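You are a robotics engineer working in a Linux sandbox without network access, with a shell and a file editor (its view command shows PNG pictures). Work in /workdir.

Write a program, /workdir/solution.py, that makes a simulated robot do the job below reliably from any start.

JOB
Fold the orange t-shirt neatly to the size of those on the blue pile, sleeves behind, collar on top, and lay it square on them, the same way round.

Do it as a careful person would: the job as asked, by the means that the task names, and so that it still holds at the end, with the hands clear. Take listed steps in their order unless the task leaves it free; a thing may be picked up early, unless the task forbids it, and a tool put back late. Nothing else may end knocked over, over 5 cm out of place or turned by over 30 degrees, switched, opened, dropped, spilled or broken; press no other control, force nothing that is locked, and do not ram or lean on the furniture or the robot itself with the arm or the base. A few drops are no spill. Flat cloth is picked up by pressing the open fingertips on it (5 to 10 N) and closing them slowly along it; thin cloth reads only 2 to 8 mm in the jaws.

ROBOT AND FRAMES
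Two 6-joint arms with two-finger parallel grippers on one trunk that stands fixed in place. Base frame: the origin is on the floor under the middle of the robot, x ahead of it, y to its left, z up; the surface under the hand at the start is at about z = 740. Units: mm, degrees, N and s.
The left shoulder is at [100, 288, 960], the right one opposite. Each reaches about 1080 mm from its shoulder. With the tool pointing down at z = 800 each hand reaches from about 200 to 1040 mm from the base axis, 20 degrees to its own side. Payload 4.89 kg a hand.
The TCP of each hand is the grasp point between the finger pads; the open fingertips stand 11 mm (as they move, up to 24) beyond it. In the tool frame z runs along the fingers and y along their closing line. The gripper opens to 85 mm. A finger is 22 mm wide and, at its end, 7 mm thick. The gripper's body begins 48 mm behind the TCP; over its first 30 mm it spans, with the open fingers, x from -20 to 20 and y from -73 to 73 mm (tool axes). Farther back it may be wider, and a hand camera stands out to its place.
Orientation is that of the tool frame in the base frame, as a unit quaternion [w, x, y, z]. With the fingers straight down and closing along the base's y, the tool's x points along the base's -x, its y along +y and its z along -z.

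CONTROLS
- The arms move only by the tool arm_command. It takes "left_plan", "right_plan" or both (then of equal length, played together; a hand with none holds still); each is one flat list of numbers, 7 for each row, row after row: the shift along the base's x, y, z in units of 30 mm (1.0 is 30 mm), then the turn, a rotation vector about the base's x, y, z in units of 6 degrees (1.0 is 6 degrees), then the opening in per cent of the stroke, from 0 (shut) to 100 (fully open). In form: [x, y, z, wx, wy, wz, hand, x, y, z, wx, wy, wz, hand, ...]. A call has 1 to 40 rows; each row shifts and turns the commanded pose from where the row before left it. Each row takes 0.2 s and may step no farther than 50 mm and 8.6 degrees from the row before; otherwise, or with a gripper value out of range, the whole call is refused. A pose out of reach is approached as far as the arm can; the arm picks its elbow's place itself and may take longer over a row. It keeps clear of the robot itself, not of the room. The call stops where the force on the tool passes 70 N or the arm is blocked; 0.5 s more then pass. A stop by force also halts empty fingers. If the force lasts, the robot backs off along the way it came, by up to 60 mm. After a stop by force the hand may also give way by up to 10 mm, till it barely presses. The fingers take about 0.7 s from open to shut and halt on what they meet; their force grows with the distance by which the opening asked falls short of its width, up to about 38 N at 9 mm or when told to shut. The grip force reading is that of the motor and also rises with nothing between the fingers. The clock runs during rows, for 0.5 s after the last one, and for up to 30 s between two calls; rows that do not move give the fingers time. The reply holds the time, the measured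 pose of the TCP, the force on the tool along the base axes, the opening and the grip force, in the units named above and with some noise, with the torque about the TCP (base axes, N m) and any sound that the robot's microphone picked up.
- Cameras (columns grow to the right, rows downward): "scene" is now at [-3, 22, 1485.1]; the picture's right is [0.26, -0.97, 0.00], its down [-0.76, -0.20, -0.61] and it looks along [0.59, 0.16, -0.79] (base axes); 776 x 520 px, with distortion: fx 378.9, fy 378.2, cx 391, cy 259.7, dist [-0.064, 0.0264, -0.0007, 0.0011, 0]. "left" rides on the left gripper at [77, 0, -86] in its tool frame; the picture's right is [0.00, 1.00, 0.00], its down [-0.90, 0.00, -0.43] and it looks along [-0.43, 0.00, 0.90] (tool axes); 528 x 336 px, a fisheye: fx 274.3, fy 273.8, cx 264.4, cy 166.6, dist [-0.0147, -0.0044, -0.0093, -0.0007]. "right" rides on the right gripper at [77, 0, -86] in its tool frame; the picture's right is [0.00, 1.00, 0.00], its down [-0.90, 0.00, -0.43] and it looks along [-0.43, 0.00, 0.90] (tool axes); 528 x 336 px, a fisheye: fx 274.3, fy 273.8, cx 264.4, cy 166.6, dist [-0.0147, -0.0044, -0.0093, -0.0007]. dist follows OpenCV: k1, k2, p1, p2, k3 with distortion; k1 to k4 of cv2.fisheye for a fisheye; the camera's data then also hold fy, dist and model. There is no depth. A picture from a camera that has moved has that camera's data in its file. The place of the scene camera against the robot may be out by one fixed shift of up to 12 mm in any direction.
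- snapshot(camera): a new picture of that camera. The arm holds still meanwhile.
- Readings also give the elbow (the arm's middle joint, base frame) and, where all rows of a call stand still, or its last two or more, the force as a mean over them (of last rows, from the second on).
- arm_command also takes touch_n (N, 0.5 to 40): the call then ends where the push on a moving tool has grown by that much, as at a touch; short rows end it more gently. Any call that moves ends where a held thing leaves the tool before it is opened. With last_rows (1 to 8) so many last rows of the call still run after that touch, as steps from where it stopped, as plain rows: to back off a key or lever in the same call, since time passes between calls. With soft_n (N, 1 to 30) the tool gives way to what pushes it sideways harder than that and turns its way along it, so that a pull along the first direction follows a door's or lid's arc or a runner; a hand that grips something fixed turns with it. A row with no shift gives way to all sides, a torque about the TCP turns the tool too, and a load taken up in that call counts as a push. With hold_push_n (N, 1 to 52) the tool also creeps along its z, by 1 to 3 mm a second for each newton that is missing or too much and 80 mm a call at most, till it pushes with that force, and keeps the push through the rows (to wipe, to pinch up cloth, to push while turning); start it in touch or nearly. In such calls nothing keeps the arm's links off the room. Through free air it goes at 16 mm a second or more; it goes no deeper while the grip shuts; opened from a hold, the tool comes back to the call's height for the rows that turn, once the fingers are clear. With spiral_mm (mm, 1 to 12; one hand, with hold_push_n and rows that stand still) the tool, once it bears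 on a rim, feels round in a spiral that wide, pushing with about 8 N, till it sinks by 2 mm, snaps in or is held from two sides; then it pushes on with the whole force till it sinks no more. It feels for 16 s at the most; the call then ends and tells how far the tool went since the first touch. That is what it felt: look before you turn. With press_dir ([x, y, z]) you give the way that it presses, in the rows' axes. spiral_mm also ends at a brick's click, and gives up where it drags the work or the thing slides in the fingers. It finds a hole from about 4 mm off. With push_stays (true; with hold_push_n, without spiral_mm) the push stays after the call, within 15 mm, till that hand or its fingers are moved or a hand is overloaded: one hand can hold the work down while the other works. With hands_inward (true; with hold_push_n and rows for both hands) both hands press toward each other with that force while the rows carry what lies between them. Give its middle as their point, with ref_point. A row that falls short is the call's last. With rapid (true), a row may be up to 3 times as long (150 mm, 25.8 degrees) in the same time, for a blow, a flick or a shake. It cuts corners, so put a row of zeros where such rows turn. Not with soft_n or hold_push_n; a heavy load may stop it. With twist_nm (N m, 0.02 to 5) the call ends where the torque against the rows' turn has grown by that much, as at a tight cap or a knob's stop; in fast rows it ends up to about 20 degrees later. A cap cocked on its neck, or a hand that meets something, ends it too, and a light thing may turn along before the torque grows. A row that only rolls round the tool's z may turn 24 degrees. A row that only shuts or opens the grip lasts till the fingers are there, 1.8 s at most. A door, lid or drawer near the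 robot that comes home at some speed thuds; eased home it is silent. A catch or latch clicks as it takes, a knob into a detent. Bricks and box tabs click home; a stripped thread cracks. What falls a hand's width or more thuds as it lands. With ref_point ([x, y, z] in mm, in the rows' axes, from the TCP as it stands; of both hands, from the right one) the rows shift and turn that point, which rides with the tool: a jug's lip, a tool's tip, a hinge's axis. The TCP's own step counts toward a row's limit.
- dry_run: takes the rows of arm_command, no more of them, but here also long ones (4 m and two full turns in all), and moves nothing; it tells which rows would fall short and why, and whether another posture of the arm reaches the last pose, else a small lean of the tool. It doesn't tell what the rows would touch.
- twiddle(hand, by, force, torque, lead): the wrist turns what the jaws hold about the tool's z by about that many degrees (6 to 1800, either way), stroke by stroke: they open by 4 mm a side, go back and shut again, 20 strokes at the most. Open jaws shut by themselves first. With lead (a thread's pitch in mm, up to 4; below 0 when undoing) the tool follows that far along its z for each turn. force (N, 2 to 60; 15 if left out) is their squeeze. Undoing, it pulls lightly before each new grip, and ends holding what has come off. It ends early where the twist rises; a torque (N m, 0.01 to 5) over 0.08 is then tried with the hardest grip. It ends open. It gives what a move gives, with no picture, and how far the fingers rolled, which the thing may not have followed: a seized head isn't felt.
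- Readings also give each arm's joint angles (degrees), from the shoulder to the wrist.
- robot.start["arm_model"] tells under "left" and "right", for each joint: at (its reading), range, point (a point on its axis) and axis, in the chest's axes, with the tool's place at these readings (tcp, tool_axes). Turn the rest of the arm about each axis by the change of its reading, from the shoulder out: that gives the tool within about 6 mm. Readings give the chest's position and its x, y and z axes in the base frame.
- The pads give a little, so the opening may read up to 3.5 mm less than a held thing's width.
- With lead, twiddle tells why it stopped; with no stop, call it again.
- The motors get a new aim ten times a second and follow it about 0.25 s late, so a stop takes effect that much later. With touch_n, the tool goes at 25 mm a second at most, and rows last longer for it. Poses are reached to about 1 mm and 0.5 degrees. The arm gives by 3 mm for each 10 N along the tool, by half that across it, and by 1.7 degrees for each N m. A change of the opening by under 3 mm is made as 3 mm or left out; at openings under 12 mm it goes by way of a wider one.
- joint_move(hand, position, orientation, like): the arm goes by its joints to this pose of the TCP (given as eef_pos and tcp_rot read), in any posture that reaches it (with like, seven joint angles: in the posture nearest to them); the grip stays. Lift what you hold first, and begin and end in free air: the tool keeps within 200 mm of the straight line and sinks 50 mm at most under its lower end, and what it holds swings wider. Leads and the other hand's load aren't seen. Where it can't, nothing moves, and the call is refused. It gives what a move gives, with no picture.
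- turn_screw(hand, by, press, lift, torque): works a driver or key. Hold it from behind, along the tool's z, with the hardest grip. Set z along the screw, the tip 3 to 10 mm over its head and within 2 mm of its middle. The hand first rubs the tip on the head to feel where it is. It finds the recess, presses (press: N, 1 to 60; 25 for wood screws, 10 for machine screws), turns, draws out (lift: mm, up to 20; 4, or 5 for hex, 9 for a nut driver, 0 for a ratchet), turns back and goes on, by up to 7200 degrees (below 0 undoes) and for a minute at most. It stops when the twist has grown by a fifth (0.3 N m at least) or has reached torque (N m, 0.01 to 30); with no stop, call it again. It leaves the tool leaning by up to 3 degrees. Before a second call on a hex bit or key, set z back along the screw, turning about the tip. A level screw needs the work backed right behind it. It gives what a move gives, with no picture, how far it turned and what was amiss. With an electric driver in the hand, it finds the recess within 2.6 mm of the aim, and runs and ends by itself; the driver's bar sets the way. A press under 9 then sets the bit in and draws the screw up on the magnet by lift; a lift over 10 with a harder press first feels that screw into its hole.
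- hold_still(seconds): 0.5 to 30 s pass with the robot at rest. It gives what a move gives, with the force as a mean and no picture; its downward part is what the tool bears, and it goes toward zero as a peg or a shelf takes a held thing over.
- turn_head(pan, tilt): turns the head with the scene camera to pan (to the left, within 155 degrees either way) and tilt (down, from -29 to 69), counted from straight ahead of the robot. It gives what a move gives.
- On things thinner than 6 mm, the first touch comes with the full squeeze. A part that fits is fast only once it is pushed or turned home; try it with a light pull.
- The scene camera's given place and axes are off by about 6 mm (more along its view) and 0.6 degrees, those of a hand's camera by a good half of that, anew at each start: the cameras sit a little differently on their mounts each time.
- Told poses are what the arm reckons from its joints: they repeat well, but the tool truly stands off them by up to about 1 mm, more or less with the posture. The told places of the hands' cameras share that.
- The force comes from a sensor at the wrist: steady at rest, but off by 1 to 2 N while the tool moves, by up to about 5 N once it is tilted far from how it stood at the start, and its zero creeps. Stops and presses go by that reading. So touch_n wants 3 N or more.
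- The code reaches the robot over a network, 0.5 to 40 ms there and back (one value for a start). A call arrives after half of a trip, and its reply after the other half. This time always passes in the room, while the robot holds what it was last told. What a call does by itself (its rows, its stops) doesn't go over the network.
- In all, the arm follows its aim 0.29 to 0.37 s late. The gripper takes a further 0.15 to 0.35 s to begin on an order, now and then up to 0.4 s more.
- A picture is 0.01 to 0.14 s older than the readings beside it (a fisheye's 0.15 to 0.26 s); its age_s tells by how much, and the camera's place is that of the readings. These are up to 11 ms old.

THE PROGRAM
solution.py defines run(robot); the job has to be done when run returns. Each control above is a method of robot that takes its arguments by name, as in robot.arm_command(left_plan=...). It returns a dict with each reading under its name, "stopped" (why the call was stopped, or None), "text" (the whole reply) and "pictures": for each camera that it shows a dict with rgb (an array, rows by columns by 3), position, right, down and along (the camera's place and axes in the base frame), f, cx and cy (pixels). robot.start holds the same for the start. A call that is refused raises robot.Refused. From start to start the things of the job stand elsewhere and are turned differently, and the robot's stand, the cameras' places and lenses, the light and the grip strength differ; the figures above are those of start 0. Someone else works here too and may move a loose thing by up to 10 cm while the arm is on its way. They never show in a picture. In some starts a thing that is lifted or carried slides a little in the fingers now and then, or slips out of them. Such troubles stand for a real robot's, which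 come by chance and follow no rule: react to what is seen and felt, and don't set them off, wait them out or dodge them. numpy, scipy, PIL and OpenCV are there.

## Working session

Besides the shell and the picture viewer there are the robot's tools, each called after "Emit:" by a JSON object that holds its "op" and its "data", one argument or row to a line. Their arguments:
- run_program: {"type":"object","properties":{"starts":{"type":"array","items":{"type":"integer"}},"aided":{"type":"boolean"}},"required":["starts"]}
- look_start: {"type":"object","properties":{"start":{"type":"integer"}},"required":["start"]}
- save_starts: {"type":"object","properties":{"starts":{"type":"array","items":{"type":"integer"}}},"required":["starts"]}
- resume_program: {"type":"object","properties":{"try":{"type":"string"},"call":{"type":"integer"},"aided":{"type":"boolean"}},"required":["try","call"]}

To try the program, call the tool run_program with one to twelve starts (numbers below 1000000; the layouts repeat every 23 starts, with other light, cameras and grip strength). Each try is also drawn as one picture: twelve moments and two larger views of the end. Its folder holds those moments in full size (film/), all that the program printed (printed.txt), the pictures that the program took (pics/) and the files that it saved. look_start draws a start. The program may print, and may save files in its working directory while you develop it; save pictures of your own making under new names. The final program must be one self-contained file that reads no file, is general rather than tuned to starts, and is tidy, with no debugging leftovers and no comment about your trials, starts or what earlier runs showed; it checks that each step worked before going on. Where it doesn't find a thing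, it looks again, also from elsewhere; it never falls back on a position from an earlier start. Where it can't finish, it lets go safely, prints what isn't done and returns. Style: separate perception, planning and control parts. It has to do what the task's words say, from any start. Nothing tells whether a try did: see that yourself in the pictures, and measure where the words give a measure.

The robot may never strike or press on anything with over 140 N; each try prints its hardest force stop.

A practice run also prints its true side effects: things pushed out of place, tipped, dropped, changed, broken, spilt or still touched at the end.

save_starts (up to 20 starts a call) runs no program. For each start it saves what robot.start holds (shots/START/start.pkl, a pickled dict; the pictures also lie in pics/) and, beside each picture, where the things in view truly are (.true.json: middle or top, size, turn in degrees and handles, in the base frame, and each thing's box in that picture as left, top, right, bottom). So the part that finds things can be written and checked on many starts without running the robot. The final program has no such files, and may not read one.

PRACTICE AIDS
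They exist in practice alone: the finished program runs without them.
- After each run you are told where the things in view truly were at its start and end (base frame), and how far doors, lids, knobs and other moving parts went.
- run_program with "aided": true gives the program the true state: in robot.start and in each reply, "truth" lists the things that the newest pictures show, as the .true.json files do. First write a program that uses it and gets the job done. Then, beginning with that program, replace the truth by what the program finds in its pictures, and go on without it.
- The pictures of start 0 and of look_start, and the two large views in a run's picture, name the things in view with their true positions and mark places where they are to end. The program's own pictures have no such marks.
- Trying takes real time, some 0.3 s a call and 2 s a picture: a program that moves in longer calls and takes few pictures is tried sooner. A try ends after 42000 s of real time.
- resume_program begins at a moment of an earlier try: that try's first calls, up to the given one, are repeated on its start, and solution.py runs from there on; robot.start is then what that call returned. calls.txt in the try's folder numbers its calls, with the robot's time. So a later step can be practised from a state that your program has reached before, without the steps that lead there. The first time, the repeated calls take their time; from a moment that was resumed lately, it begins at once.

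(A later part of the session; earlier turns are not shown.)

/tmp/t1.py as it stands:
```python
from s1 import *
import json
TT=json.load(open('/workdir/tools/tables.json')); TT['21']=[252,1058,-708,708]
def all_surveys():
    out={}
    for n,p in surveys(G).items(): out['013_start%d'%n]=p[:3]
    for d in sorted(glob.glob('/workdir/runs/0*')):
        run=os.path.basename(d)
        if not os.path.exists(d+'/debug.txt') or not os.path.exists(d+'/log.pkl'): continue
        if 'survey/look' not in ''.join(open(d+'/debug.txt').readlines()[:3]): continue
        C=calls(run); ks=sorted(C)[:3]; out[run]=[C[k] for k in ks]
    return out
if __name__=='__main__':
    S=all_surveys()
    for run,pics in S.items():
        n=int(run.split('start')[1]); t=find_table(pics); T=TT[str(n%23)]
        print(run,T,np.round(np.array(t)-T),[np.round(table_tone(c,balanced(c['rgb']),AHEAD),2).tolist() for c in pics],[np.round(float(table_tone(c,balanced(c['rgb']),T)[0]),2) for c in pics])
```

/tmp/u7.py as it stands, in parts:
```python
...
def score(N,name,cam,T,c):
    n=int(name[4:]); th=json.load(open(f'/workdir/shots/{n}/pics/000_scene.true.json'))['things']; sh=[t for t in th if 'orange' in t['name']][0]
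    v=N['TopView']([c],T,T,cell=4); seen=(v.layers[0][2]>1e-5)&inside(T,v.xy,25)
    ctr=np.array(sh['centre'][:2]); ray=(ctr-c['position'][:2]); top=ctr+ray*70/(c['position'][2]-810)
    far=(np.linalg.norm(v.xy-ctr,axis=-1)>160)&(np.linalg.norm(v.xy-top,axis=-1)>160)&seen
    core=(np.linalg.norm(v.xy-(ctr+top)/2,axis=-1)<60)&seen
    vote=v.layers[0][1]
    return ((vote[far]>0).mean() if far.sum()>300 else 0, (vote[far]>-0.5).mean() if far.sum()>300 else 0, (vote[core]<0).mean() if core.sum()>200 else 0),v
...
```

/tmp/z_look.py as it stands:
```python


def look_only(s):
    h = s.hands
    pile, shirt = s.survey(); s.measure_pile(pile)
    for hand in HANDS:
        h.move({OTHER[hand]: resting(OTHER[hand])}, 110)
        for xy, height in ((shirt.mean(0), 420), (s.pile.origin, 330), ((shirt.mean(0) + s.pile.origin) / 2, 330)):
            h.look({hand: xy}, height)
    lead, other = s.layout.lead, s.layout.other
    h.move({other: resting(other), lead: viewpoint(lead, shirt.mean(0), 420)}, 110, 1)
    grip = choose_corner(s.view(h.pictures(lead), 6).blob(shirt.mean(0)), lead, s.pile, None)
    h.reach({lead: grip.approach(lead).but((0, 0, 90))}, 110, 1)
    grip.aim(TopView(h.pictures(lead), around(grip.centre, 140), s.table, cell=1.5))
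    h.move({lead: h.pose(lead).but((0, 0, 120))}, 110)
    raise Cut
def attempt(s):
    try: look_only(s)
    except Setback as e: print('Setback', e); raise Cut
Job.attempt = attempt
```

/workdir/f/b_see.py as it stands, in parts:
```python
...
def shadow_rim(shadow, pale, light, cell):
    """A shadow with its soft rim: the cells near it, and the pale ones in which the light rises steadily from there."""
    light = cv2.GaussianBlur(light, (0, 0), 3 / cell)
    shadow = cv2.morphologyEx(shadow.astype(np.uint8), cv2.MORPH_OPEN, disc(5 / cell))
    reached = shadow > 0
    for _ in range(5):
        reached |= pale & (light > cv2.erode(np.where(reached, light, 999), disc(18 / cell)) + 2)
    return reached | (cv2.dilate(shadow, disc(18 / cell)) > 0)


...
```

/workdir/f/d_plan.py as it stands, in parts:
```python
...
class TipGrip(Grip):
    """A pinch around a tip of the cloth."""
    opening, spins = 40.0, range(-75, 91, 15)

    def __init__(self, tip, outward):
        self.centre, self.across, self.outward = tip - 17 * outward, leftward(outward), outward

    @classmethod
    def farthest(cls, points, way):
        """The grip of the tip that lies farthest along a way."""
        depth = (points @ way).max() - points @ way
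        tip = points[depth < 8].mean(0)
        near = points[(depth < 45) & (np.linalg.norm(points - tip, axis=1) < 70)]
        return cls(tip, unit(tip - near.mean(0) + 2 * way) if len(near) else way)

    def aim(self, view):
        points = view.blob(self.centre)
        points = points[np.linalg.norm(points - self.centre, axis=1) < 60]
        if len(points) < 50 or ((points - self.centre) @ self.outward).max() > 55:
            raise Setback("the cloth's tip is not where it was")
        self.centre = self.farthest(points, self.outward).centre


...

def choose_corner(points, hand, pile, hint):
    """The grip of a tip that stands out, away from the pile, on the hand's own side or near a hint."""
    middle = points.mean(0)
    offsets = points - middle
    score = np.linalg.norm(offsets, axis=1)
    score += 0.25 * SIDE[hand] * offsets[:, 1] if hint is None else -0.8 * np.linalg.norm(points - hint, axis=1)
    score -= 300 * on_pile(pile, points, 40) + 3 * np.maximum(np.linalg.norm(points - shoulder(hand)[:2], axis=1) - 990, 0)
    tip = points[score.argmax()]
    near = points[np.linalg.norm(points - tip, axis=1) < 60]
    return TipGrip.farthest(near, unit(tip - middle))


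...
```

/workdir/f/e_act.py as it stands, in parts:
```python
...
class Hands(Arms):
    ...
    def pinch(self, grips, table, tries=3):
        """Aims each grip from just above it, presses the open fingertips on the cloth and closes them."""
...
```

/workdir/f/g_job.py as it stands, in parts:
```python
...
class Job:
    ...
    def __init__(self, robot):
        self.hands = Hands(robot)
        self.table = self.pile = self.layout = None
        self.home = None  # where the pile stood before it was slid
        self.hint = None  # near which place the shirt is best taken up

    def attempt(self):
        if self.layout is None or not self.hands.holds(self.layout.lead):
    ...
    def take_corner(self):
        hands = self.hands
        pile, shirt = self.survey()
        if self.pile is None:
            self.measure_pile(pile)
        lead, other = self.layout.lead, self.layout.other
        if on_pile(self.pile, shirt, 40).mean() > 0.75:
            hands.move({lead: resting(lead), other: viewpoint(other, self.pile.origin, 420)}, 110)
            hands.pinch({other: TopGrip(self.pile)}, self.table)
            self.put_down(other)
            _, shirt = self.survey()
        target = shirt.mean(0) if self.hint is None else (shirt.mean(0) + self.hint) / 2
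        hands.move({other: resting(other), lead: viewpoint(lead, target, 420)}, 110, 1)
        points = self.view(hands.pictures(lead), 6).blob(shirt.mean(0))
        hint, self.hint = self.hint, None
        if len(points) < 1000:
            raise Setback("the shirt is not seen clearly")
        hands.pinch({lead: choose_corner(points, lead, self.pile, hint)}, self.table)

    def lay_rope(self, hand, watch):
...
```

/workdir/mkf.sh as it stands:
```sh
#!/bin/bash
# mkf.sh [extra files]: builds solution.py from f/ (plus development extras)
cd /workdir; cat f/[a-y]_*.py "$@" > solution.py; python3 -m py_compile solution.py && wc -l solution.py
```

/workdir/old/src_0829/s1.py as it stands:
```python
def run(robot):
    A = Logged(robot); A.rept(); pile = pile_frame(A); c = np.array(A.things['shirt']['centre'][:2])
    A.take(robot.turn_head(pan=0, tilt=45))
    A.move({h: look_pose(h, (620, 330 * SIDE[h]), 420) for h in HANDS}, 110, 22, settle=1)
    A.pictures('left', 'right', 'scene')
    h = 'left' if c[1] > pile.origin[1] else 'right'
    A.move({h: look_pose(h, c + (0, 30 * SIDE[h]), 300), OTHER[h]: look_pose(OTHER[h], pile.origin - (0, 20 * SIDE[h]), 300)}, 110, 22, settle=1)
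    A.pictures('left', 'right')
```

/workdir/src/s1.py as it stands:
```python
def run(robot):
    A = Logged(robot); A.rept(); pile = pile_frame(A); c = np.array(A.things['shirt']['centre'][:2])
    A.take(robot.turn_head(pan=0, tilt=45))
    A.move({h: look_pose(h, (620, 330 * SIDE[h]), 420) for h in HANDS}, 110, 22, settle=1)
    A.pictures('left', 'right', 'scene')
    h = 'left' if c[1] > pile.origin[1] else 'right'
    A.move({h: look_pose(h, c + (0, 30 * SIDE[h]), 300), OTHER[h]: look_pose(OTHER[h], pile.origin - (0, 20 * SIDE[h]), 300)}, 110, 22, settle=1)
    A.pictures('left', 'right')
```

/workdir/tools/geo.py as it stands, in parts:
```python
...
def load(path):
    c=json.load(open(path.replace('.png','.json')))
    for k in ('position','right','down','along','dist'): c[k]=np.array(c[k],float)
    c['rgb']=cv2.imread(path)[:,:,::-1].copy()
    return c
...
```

View /workdir/view/a.png

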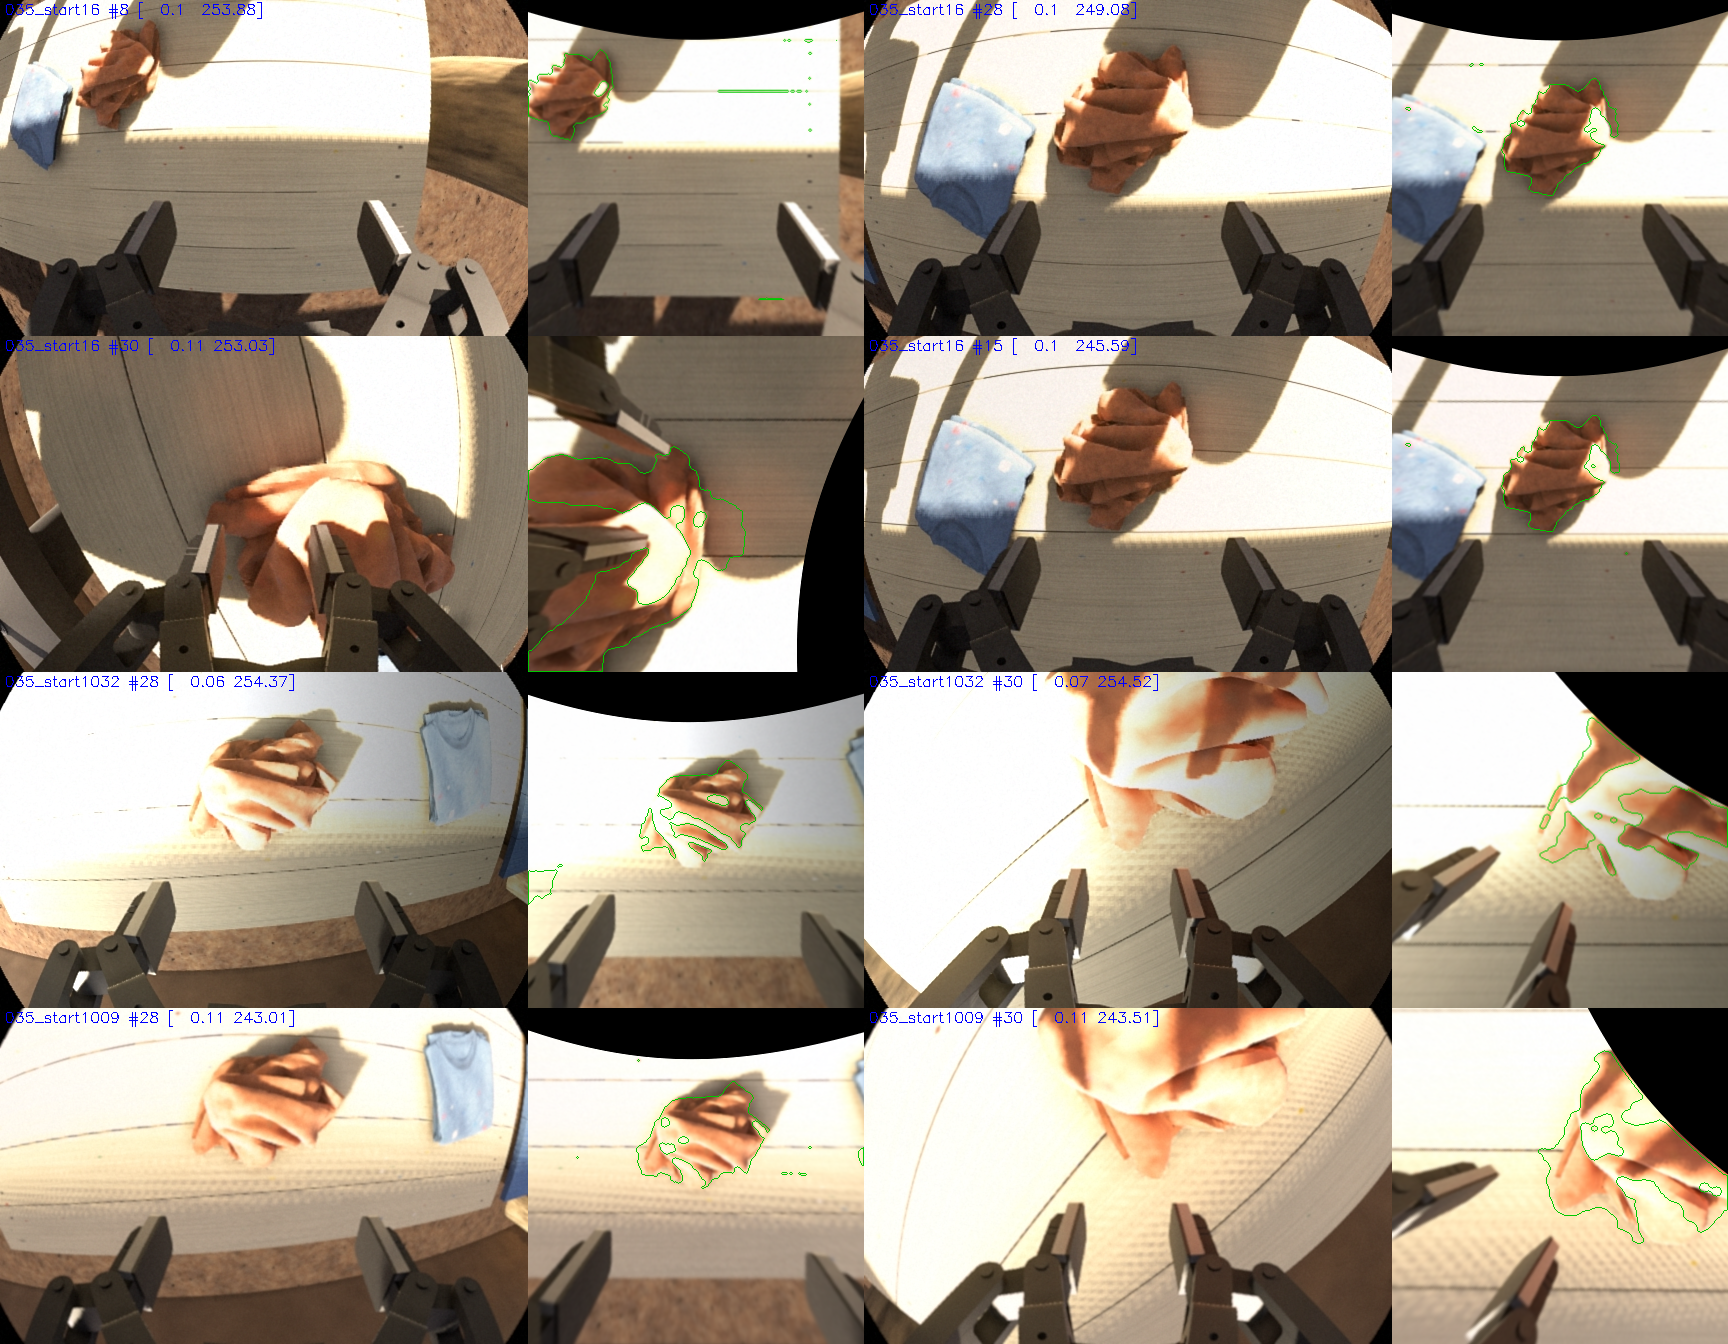

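```bash
cd /workdir; python3 - <<'E'
def sub(p,a,b):
    s=open(p).read(); assert s.count(a)==1,(p,a,s.count(a)); open(p,'w').write(s.replace(a,b))
sub('f/b_see.py','for _ in range(5):','for _ in range(8):')
sub('f/d_plan.py','''    opening, spins = 40.0, range(-75, 91, 15)
''','''    opening, spins, deeper = 40.0, range(-75, 91, 15), 0.0
''')
sub('f/d_plan.py','''        self.centre = self.farthest(points, self.outward).centre
''','''        self.centre = self.farthest(points, self.outward).centre - self.deeper * self.outward

    def deepen(self):
        self.deeper += 10
''')
sub('f/d_plan.py','''def choose_corner(points, hand, pile, hint):
    """The grip of a tip that stands out, away from the pile, on the hand's own side or near a hint."""''','''def choose_corner(points, hand, pile, hint, missed):
    """The grip of a tip that stands out, away from the pile and from missed ones, on the hand's own side or near a hint."""''')
sub('f/d_plan.py','''    tip = points[score.argmax()]
''','''    score -= sum(200 * (np.linalg.norm(points - place, axis=1) < 70) for place in missed)
    tip = points[score.argmax()]
''')
sub('f/g_job.py','''        self.hint = None  # near which place the shirt is best taken up
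''','''        self.hint = None  # near which place the shirt is best taken up
        self.missed = []  # where that has just failed
''')
sub('f/g_job.py','''        hands.pinch({lead: choose_corner(points, lead, self.pile, hint)}, self.table)
''','''        grip = choose_corner(points, lead, self.pile, hint, self.missed)
        self.missed.append(grip.centre)
        hands.pinch({lead: grip}, self.table)
        self.missed.clear()
''')
sub('/tmp/z_look.py','s.pile, None)','s.pile, None, [])')
E
./mkf.sh; for n in 0 7 4; do EASY=1 timeout 500 python3 tools/mock.py $n 2>&1 | tail -4; done; cd /tmp; cat s9.py; python3 s9.py 031_start118 031_start122 031_start128 031_start129 031_start130
```

```text
1338 solution.py
The shirt measures 244 by 215 mm and lies within 0 mm of the pile's edges.
END 0 t123 awake84 pics31 along -110.0 72.0 across -101.0 110.0 neck [ -5. -93.] issues 0 pile moved [0. 0.]
The shirt measures 244 by 215 mm and lies within 0 mm of the pile's edges.
END 7 t135 awake90 pics32 along -114.0 107.0 across -105.0 115.0 neck [-105.   -7.] issues 0 pile moved [ 8. -0.]
The shirt measures 244 by 215 mm and lies within 0 mm of the pile's edges.
END 4 t159 awake102 pics32 along -119.0 66.0 across -98.0 109.0 neck [-86.   9.] issues 0 pile moved [-0. -3.]
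from s1 import *
rows=[]
def lines(run): return open(f'/workdir/runs/{run}/debug.txt').read().split('\n')
def rect(im,k,m,col): cv2.rectangle(im,(int(k*(160-107.5-m)),int(k*(170-122-m))),(int(k*(160+107.5+m)),int(k*(170+122+m))),col,1)
for run in sys.argv[1:]:
    C=calls(run); ims=[]; k=1.4
    kk,f=list(found(run,'find_halved'))[-1]; im=local_image([C[kk+1],C[kk+2]],f,(-70,390,-310,310)); im=cv2.resize(im,(641,476)); cv2.putText(im,run,(4,14),0,.5,(255,0,0)); ims.append(im)
    M=list(found(run,'measure_folded')); pile=list(found(run,'measure_pile'))[-1][1]
    for (kk,f),h in ((M[-2],12),((M[-1][0],pile),55)):
        im=cv2.resize(local_image([C[kk+1]],f,(-170,170,-160,160),h),None,fx=k,fy=k,interpolation=cv2.INTER_CUBIC); rect(im,k,0,(255,0,0))
        if h>20: rect(im,k,15,(0,200,0))
        ims.append(im)
    ims.append(cv2.resize(C[max(C)]['rgb'][20:320,100:428,::-1],(520,476),interpolation=cv2.INTER_CUBIC))
    rows.append(np.hstack(ims))
cv2.imwrite('/workdir/view/a.png',np.vstack(rows))
```

View /workdir/view/a.png

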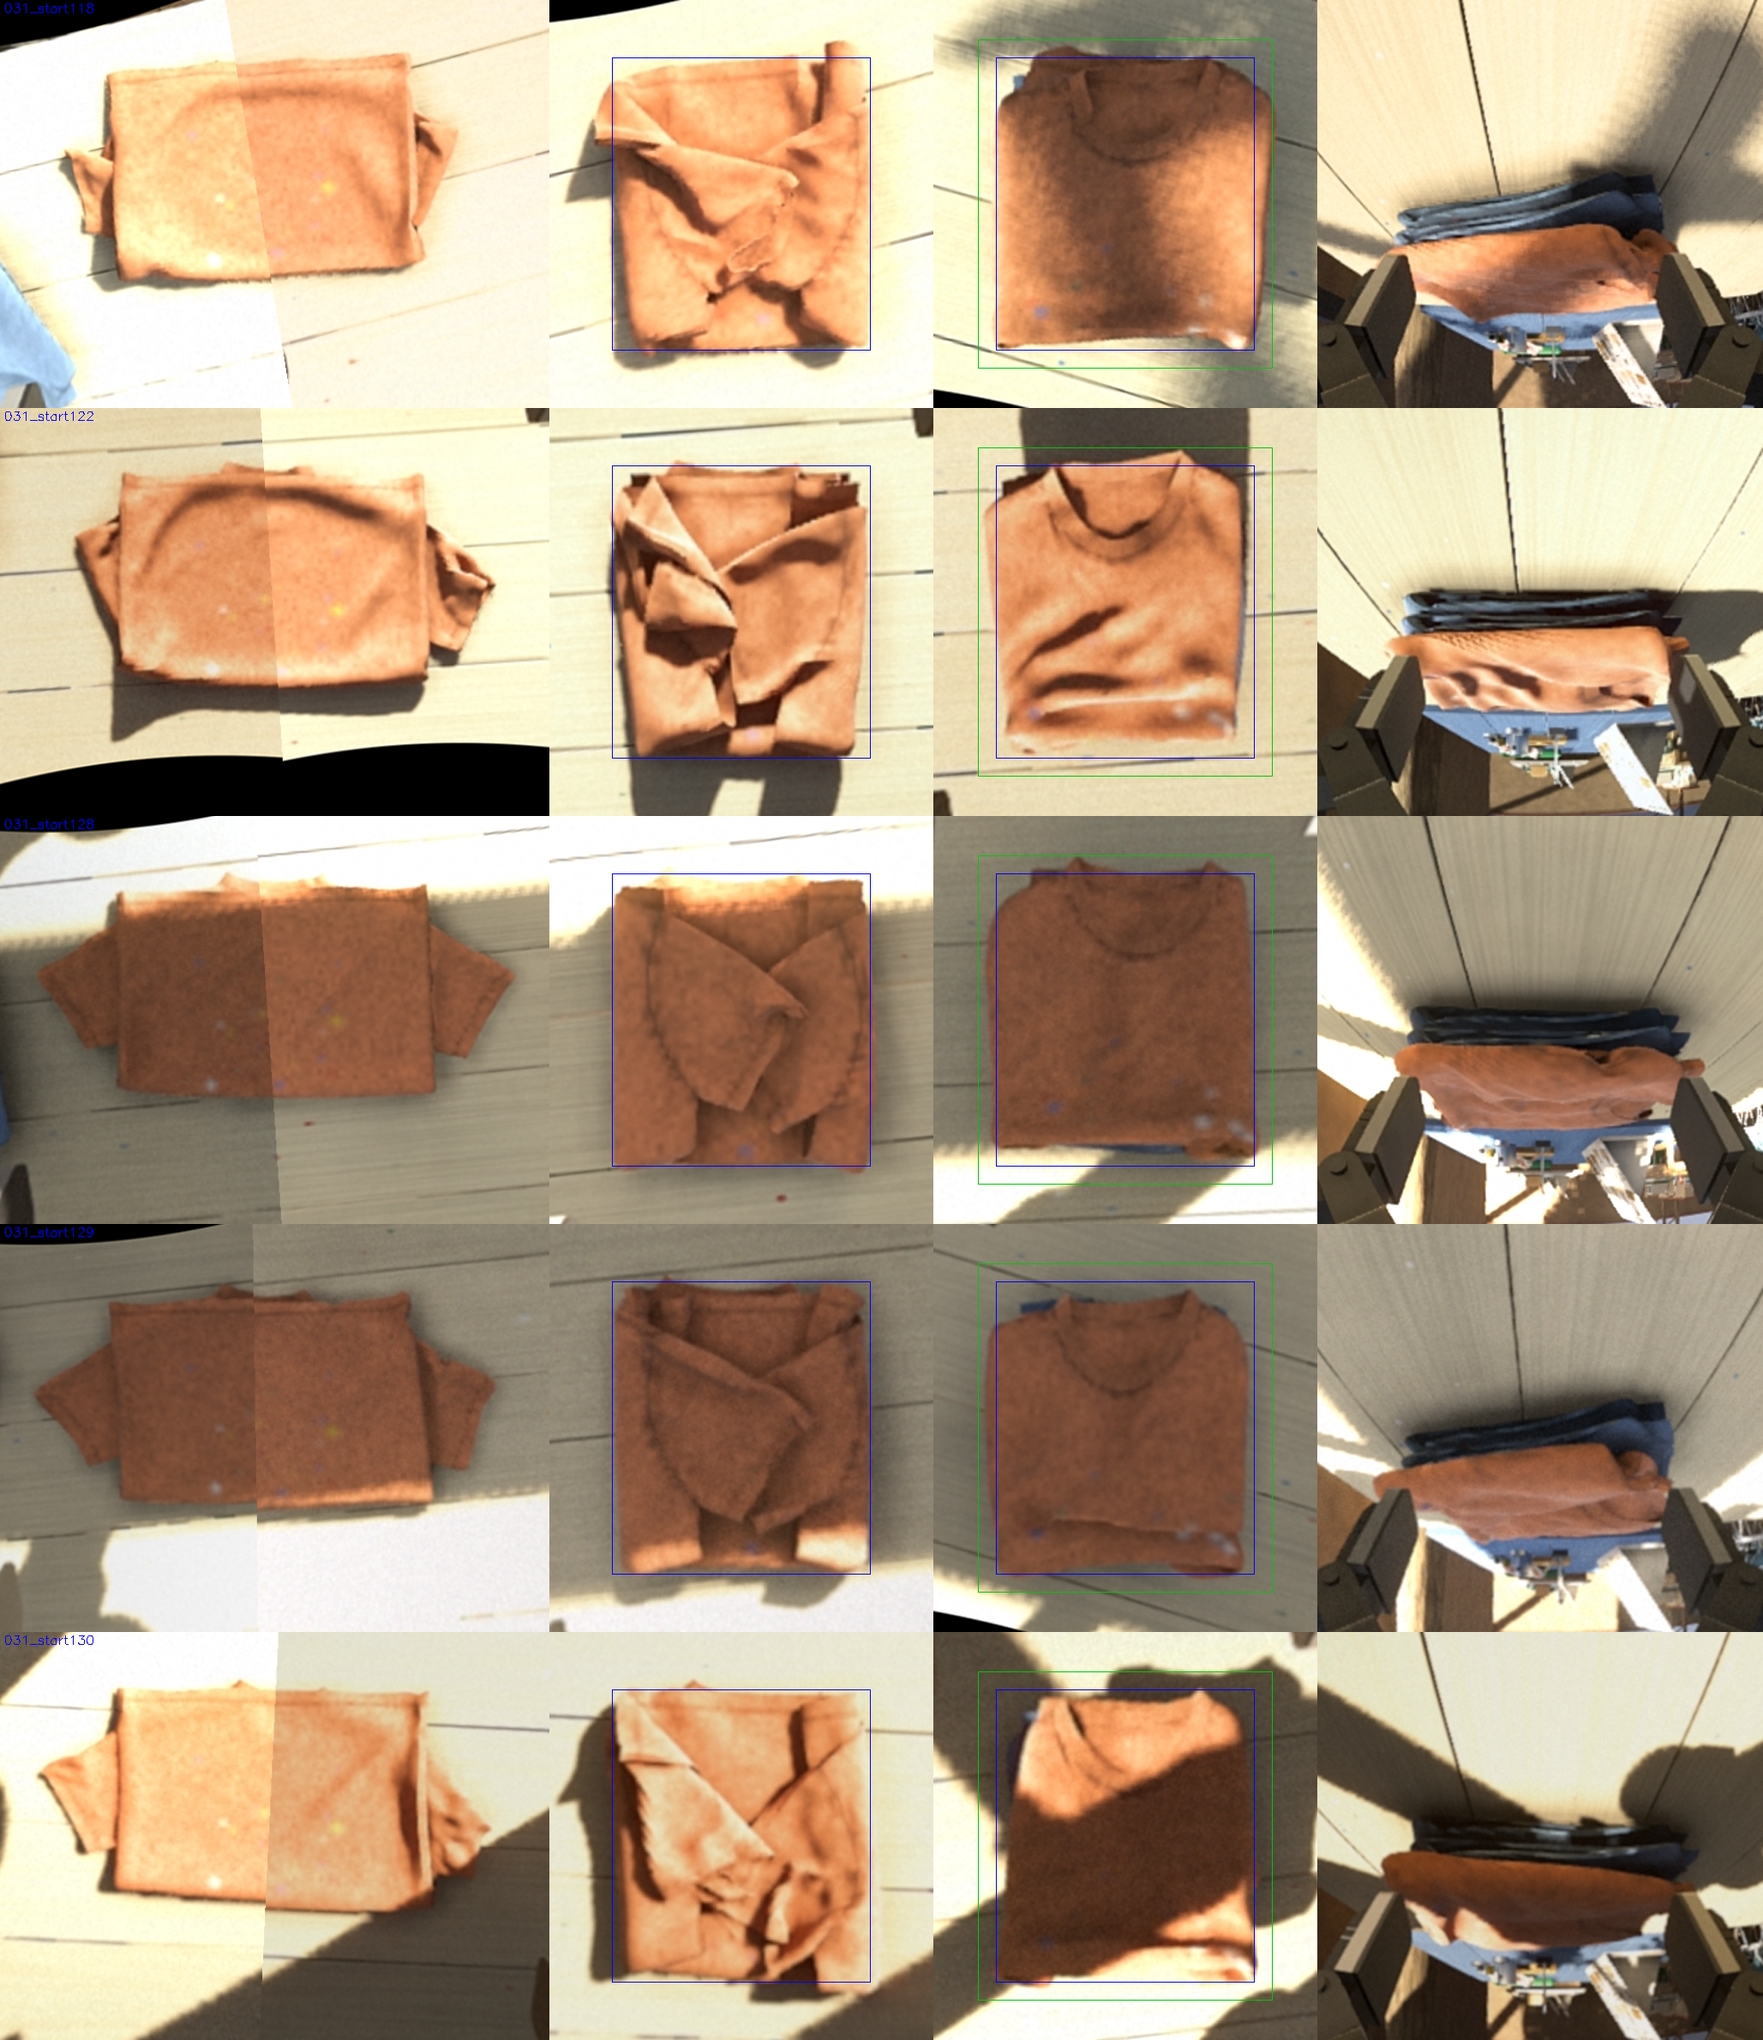

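```bash
cd /tmp; python3 s9.py 031_start133 031_start135 031_start136 031_start42 031_start73; cat t10.py; python3 t10.py 031_start133 031_start135 031_start136 031_start42 031_start73 031_start118 031_start122 031_start128 031_start129 031_start130; head -20 /workdir/runs/031_start73/calls.txt
```

```text
from t1 import *
R=[]
for d in sorted(glob.glob('/workdir/runs/02[7-9]*')+glob.glob('/workdir/runs/03*')):
    run=os.path.basename(d)
    if not os.path.exists(d+'/debug.txt'): continue
    L=open(d+'/debug.txt').read().split('\n'); log=pickle.load(open(d+'/log.pkl','rb'))
    for i,l in enumerate(L):
        if 'The shirt measures' not in l: continue
        j=max(k for k in range(i) if 'measure_folded' in L[k]); k=int(L[max(k for k in range(j) if L[k][:1]=='#')].split()[0][1:])+1
        pile=[f for kk,f in found(run,'measure_pile') if kk<k][-1]
        sh=pl=None
        for e in log[:k+2]:
            T=e.get('truth') if 'snap' in e else None
            T=(T['things'] if isinstance(T,dict) else T) or []
            for t in T:
                if 'orange' in t['name']: sh=t
                elif t['centre'][2]>765: pl=t
        if sh is None: continue
        P=Frame(pl['centre'],pile.turn+wrap(pl['yaw']+90-pile.turn,180)); c=P.local(np.array(sh['corners'])); 
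        a=np.sort(c[:,0]); b=np.sort(c[:,1]); e=np.array([a[:2].mean()+122,a[2:].mean()-122,b[:2].mean()+107.5,b[2:].mean()-107.5])
        tw=wrap(angle(c[1]-c[0]),90); side='B' if pile.origin[1]>0 else 'A'
        R.append((side,*e,tw,*P.local(sh['centre']),*(P.local(sh['neck'])+(122,0))))
        print(run,side,'edges',e.round(),'size %d %d'%(244+e[1]-e[0],215+e[3]-e[2]),'twist %.1f'%tw,'(pile turn err %.1f)'%(pile.turn-P.turn),'centroid',P.local(sh['centre']).round(),'neck',(P.local(sh['neck'])+(122,0)).round(),'open',sh['lies_open'],'|',l[22:70])
for s in 'AB':
    A=np.array([r[1:] for r in R if r[0]==s]); print(s,A.mean(0).round(1),A.std(0).round(1))
027_start43 B edges [38.  2.  4. -9.] size 208 201 twist 2.4 (pile turn err -0.7) centroid [19.  7.] neck [12. -0.] open 0.28 |  236 by 223 mm and lies within 12 mm of the pile
027_start59 A edges [31.  8. 22.  6.] size 220 198 twist -12.8 (pile turn err -1.9) centroid [23. 12.] neck [16. 28.] open 0.29 |  244 by 235 mm and lies within 19 mm of the pile
028_start33 B edges [41.  8.  1. -7.] size 210 206 twist 10.1 (pile turn err -0.9) centroid [18.  5.] neck [ 8. 18.] open 0.28 |  239 by 215 mm and lies within 8 mm of the pile'
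028_start44 B edges [30.  6. 11.  0.] size 220 204 twist -2.4 (pile turn err -1.0) centroid [19.  2.] neck [13. 12.] open 0.29 |  240 by 222 mm and lies within 5 mm of the pile'
028_start46 A edges [ 33.  15.   6. -23.] size 226 186 twist -6.7 (pile turn err -1.9) centroid [29. -5.] neck [27.  8.] open 0.28 |  234 by 213 mm and lies within 19 mm of the pile
028_start49 A edges [35.  4. 27.  0.] size 212 188 twist 1.4 (pile turn err -0.1) centroid [18. 18.] neck [12. 16.] open 0.27 |  230 by 210 mm and lies within 16 mm of the pile
029_start37 A edges [ 17.   4.  11. -28.] size 230 175 twist 7.0 (pile turn err -2.6) centroid [22. -4.] neck [17.  6.] open 0.27 |  245 by 204 mm and lies within 9 mm of the pile'
029_start38 A edges [43. 14. 18.  4.] size 214 201 twist -10.4 (pile turn err -1.8) centroid [30.  9.] neck [20. 31.] open 0.28 |  236 by 223 mm and lies within 17 mm of the pile
029_start39 A edges [26.  5. 17. -6.] size 222 191 twist -6.4 (pile turn err -1.9) centroid [19.  8.] neck [10. 19.] open 0.28 |  241 by 211 mm and lies within 7 mm of the pile'
029_start41 B edges [31.  5. 14.  7.] size 217 208 twist -5.9 (pile turn err -2.3) centroid [17. 10.] neck [10. 19.] open 0.3 |  240 by 230 mm and lies within 14 mm of the pile
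029_start45 A edges [32. -6.  4. -2.] size 205 209 twist 2.7 (pile turn err -1.2) centroid [9. 5.] neck [ 7. -3.] open 0.29 |  236 by 219 mm and lies within 6 mm of the pile'
029_start53 B edges [39.  8. 17. -1.] size 212 197 twist -2.4 (pile turn err -1.3) centroid [20.  6.] neck [14. -6.] open 0.27 |  237 by 212 mm and lies within 10 mm of the pile
030_start28 A edges [30.  1. 16.  6.] size 215 204 twist -4.6 (pile turn err -1.5) centroid [16. 16.] neck [ 7. 26.] open 0.28 |  242 by 218 mm and lies within 10 mm of the pile
030_start31 B edges [50. 20. 17. -7.] size 213 191 twist -2.7 (pile turn err -2.3) centroid [31. 10.] neck [22. 20.] open 0.27 |  235 by 212 mm and lies within 21 mm of the pile
030_start32 A edges [14. -4. 17.  4.] size 226 202 twist -5.1 (pile turn err -2.1) centroid [10.  6.] neck [13.  6.] open 0.28 |  235 by 223 mm and lies within 10 mm of the pile
030_start35 A edges [35. 11. 19.  6.] size 220 202 twist -2.1 (pile turn err -1.8) centroid [22. 15.] neck [14. 33.] open 0.29 |  237 by 215 mm and lies within 12 mm of the pile
030_start40 A edges [28. -0. 10. -5.] size 215 199 twist -2.4 (pile turn err -1.1) centroid [16.  4.] neck [11. 13.] open 0.27 |  232 by 211 mm and lies within 10 mm of the pile
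030_start41 B edges [43.  6.  8. -5.] size 207 201 twist -1.0 (pile turn err -1.4) centroid [22. -0.] neck [18.  5.] open 0.28 |  238 by 215 mm and lies within 16 mm of the pile
030_start48 A edges [31.  3. 20. -1.] size 216 194 twist 3.4 (pile turn err -1.7) centroid [22.  7.] neck [10. 24.] open 0.28 |  239 by 210 mm and lies within 9 mm of the pile'
030_start52 A edges [28.  8. 20. -2.] size 223 192 twist -4.8 (pile turn err -1.5) centroid [21.  7.] neck [10.  0.] open 0.28 |  242 by 210 mm and lies within 7 mm of the pile'
030_start57 A edges [18.  1. 19.  3.] size 227 198 twist -8.3 (pile turn err -1.7) centroid [15. 11.] neck [11. -0.] open 0.29 |  237 by 227 mm and lies within 12 mm of the pile
030_start70 A edges [18. -4. 25.  0.] size 221 190 twist -2.0 (pile turn err -2.0) centroid [ 8. 11.] neck [ 5. 10.] open 0.27 |  242 by 209 mm and lies within 12 mm of the pile
031_start118 A edges [12. -4. 24. -3.] size 228 188 twist -3.0 (pile turn err -1.8) centroid [ 8. 10.] neck [11. 21.] open 0.29 |  241 by 231 mm and lies within 13 mm of the pile
031_start122 B edges [ 13.  -8.   9. -17.] size 223 189 twist -1.7 (pile turn err -2.8) centroid [ 2. -4.] neck [-1. -2.] open 0.27 |  246 by 213 mm and lies within 10 mm of the pile
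031_start128 A edges [  0. -10.  18.  -3.] size 234 194 twist -4.1 (pile turn err -0.5) centroid [2. 3.] neck [-2. 18.] open 0.29 |  248 by 223 mm and lies within 8 mm of the pile'
031_start129 A edges [ 41.  -0.   2. -15.] size 203 198 twist 1.6 (pile turn err -0.9) centroid [19. -3.] neck [16.  5.] open 0.27 |  228 by 217 mm and lies within 15 mm of the pile
031_start130 A edges [11.  1. 21. -7.] size 233 186 twist -8.7 (pile turn err -1.1) centroid [17.  7.] neck [14.  9.] open 0.27 |  239 by 209 mm and lies within 6 mm of the pile'
031_start133 B edges [21.  2. 14. -5.] size 225 195 twist 6.0 (pile turn err -1.7) centroid [13.  4.] neck [10. -2.] open 0.28 |  238 by 218 mm and lies within 8 mm of the pile'
031_start135 B edges [16. -7. 12.  2.] size 221 205 twist 0.1 (pile turn err -2.4) centroid [6. 5.] neck [5. 7.] open 0.29 |  243 by 223 mm and lies within 6 mm of the pile'
031_start136 B edges [31. -1.  9. 20.] size 211 226 twist -8.8 (pile turn err -1.2) centroid [11.  9.] neck [  5. -20.] open 0.32 |  238 by 245 mm and lies within 24 mm of the pile
031_start136 B edges [47.  6.  4. -5.] size 203 205 twist 1.9 (pile turn err -1.7) centroid [19.  8.] neck [18. -5.] open 0.28 |  231 by 224 mm and lies within 16 mm of the pile
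031_start42 A edges [22.  2. 13. -6.] size 224 196 twist -1.2 (pile turn err -2.1) centroid [15.  2.] neck [ 6. -9.] open 0.28 |  237 by 207 mm and lies within 6 mm of the pile'
031_start73 A edges [11. -6.  5. -8.] size 226 201 twist -3.9 (pile turn err -0.7) centroid [11.  3.] neck [ 8. 10.] open 0.29 |  244 by 226 mm and lies within 6 mm of the pile'
A [24.6  2.  15.9 -3.8 -3.4 16.6  6.7 11.7 12.8] [10.9  6.4  6.9  8.8  4.7  6.9  6.1  5.9 11.2]
B [33.3  4.  10.1 -2.2 -0.4 16.4  5.2 11.2  3.7] [11.5  7.1  4.9  9.   4.8  7.3  4.1  6.2 11.5]
1 1.1 s turn_head
2 2.6 s arm_command
3 2.7 s snapshot
4 2.7 s snapshot
5 2.7 s snapshot
6 4.6 s arm_command
7 4.6 s snapshot
8 7.3 s arm_command
9 7.3 s snapshot
10 9.0 s arm_command
11 9.0 s snapshot
12 10.7 s arm_command
13 12.8 s arm_command
14 16.1 s arm_command
15 22.5 s arm_command
16 22.5 s snapshot
17 24.3 s arm_command
18 24.4 s snapshot
19 26.1 s arm_command
20 27.6 s arm_command
```

View /workdir/view/a.png

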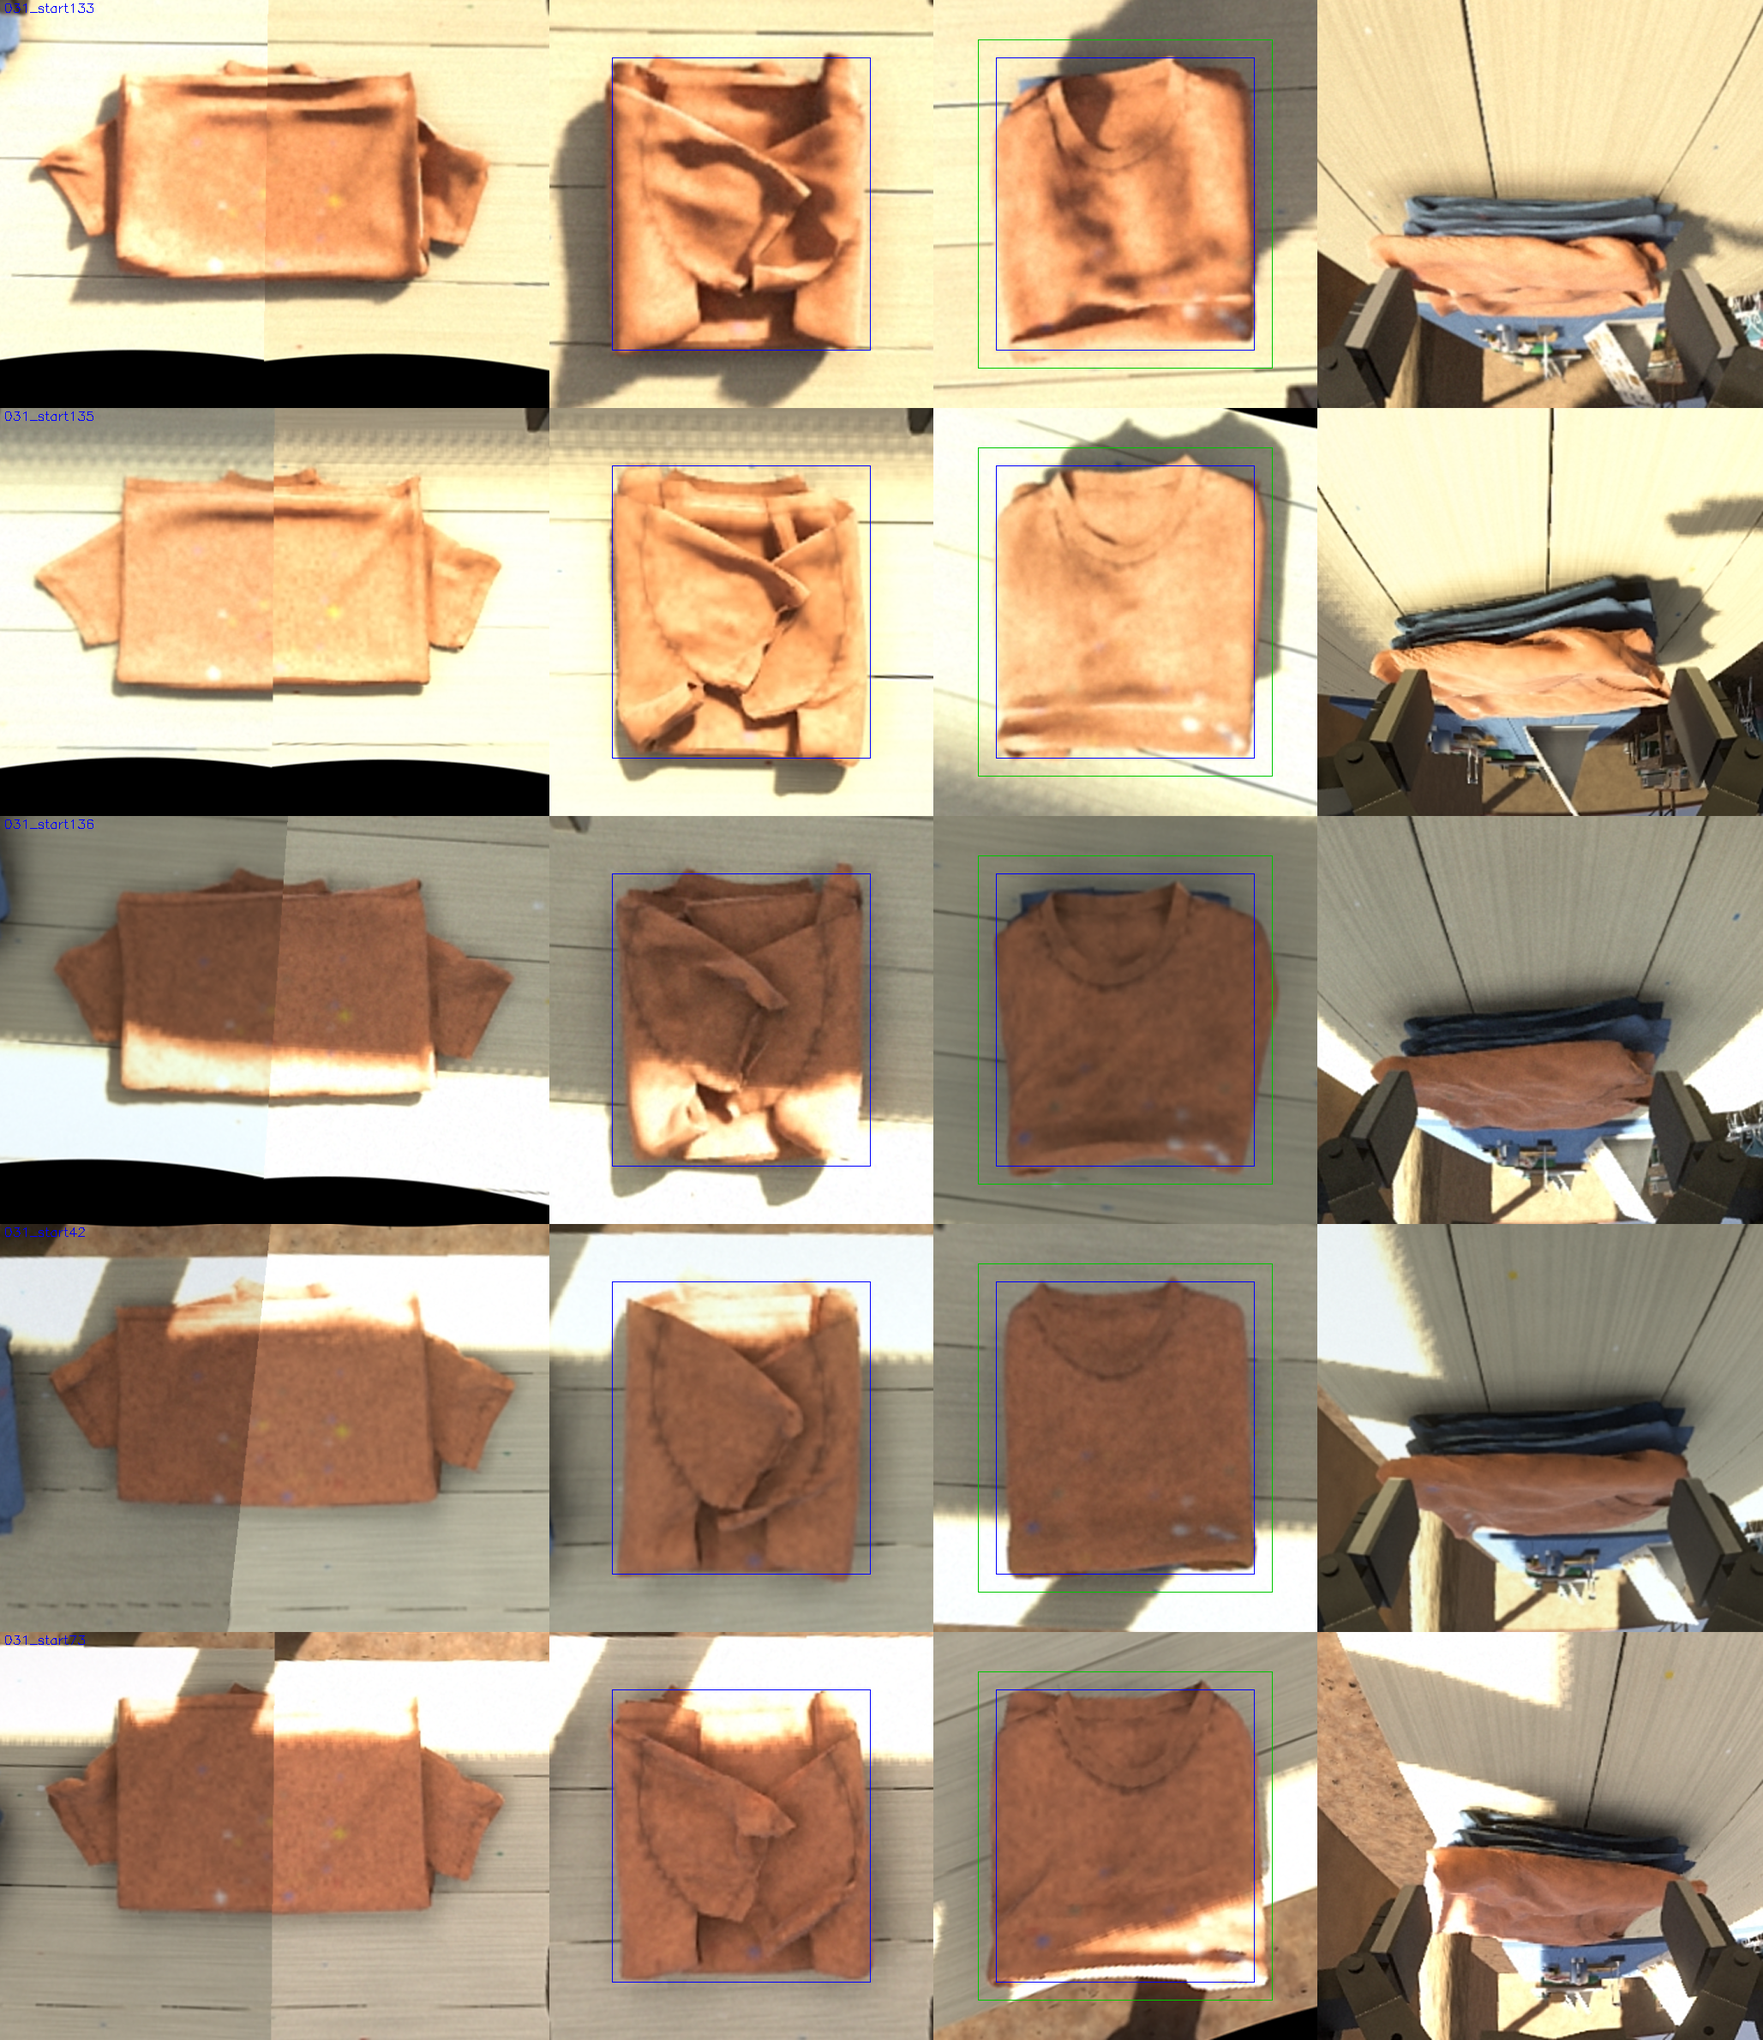

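```bash
cd /workdir; python3 - <<'E'
import pickle
log=pickle.load(open('runs/031_start129/log.pkl','rb'))
for e in log[::-1]:
    if e.get('truth') and 'snap' in e:
        T=e['truth']; T=T['things'] if isinstance(T,dict) else T
        for t in T: print(t)
        break
E
cp -r f old/f_0800; ./mkf.sh f/z_debug.py
```

```text
{'name': 'orange t-shirt', 'centre': [569.0, -327.0, 793.0], 'corners': [[697.0, -387.0, 801.0], [630.0, -199.0, 804.0], [441.0, -261.0, 792.0], [499.0, -450.0, 807.0]], 'top_z': 813.0, 'own_corners': [[644.0, -237.0, 784.0], [680.0, -331.0, 783.0], [600.0, -402.0, 783.0], [560.0, -300.0, 782.0]], 'lies_open': 0.27, 'neck': [690.0, -296.0, 789.0]}
{'name': 'folded t-shirt', 'centre': [588.0, -324.0, 771.0], 'size': [215.0, 244.0, 21.0], 'yaw': -72.0, 'tilt': 0, 'foot_top_z': [761.0, 781.0]}
{'name': 'folded t-shirt', 'centre': [590.0, -326.0, 750.0], 'size': [215.0, 244.0, 21.0], 'yaw': -75.0, 'tilt': 0, 'foot_top_z': [738.0, 762.0]}
1411 solution.py
```

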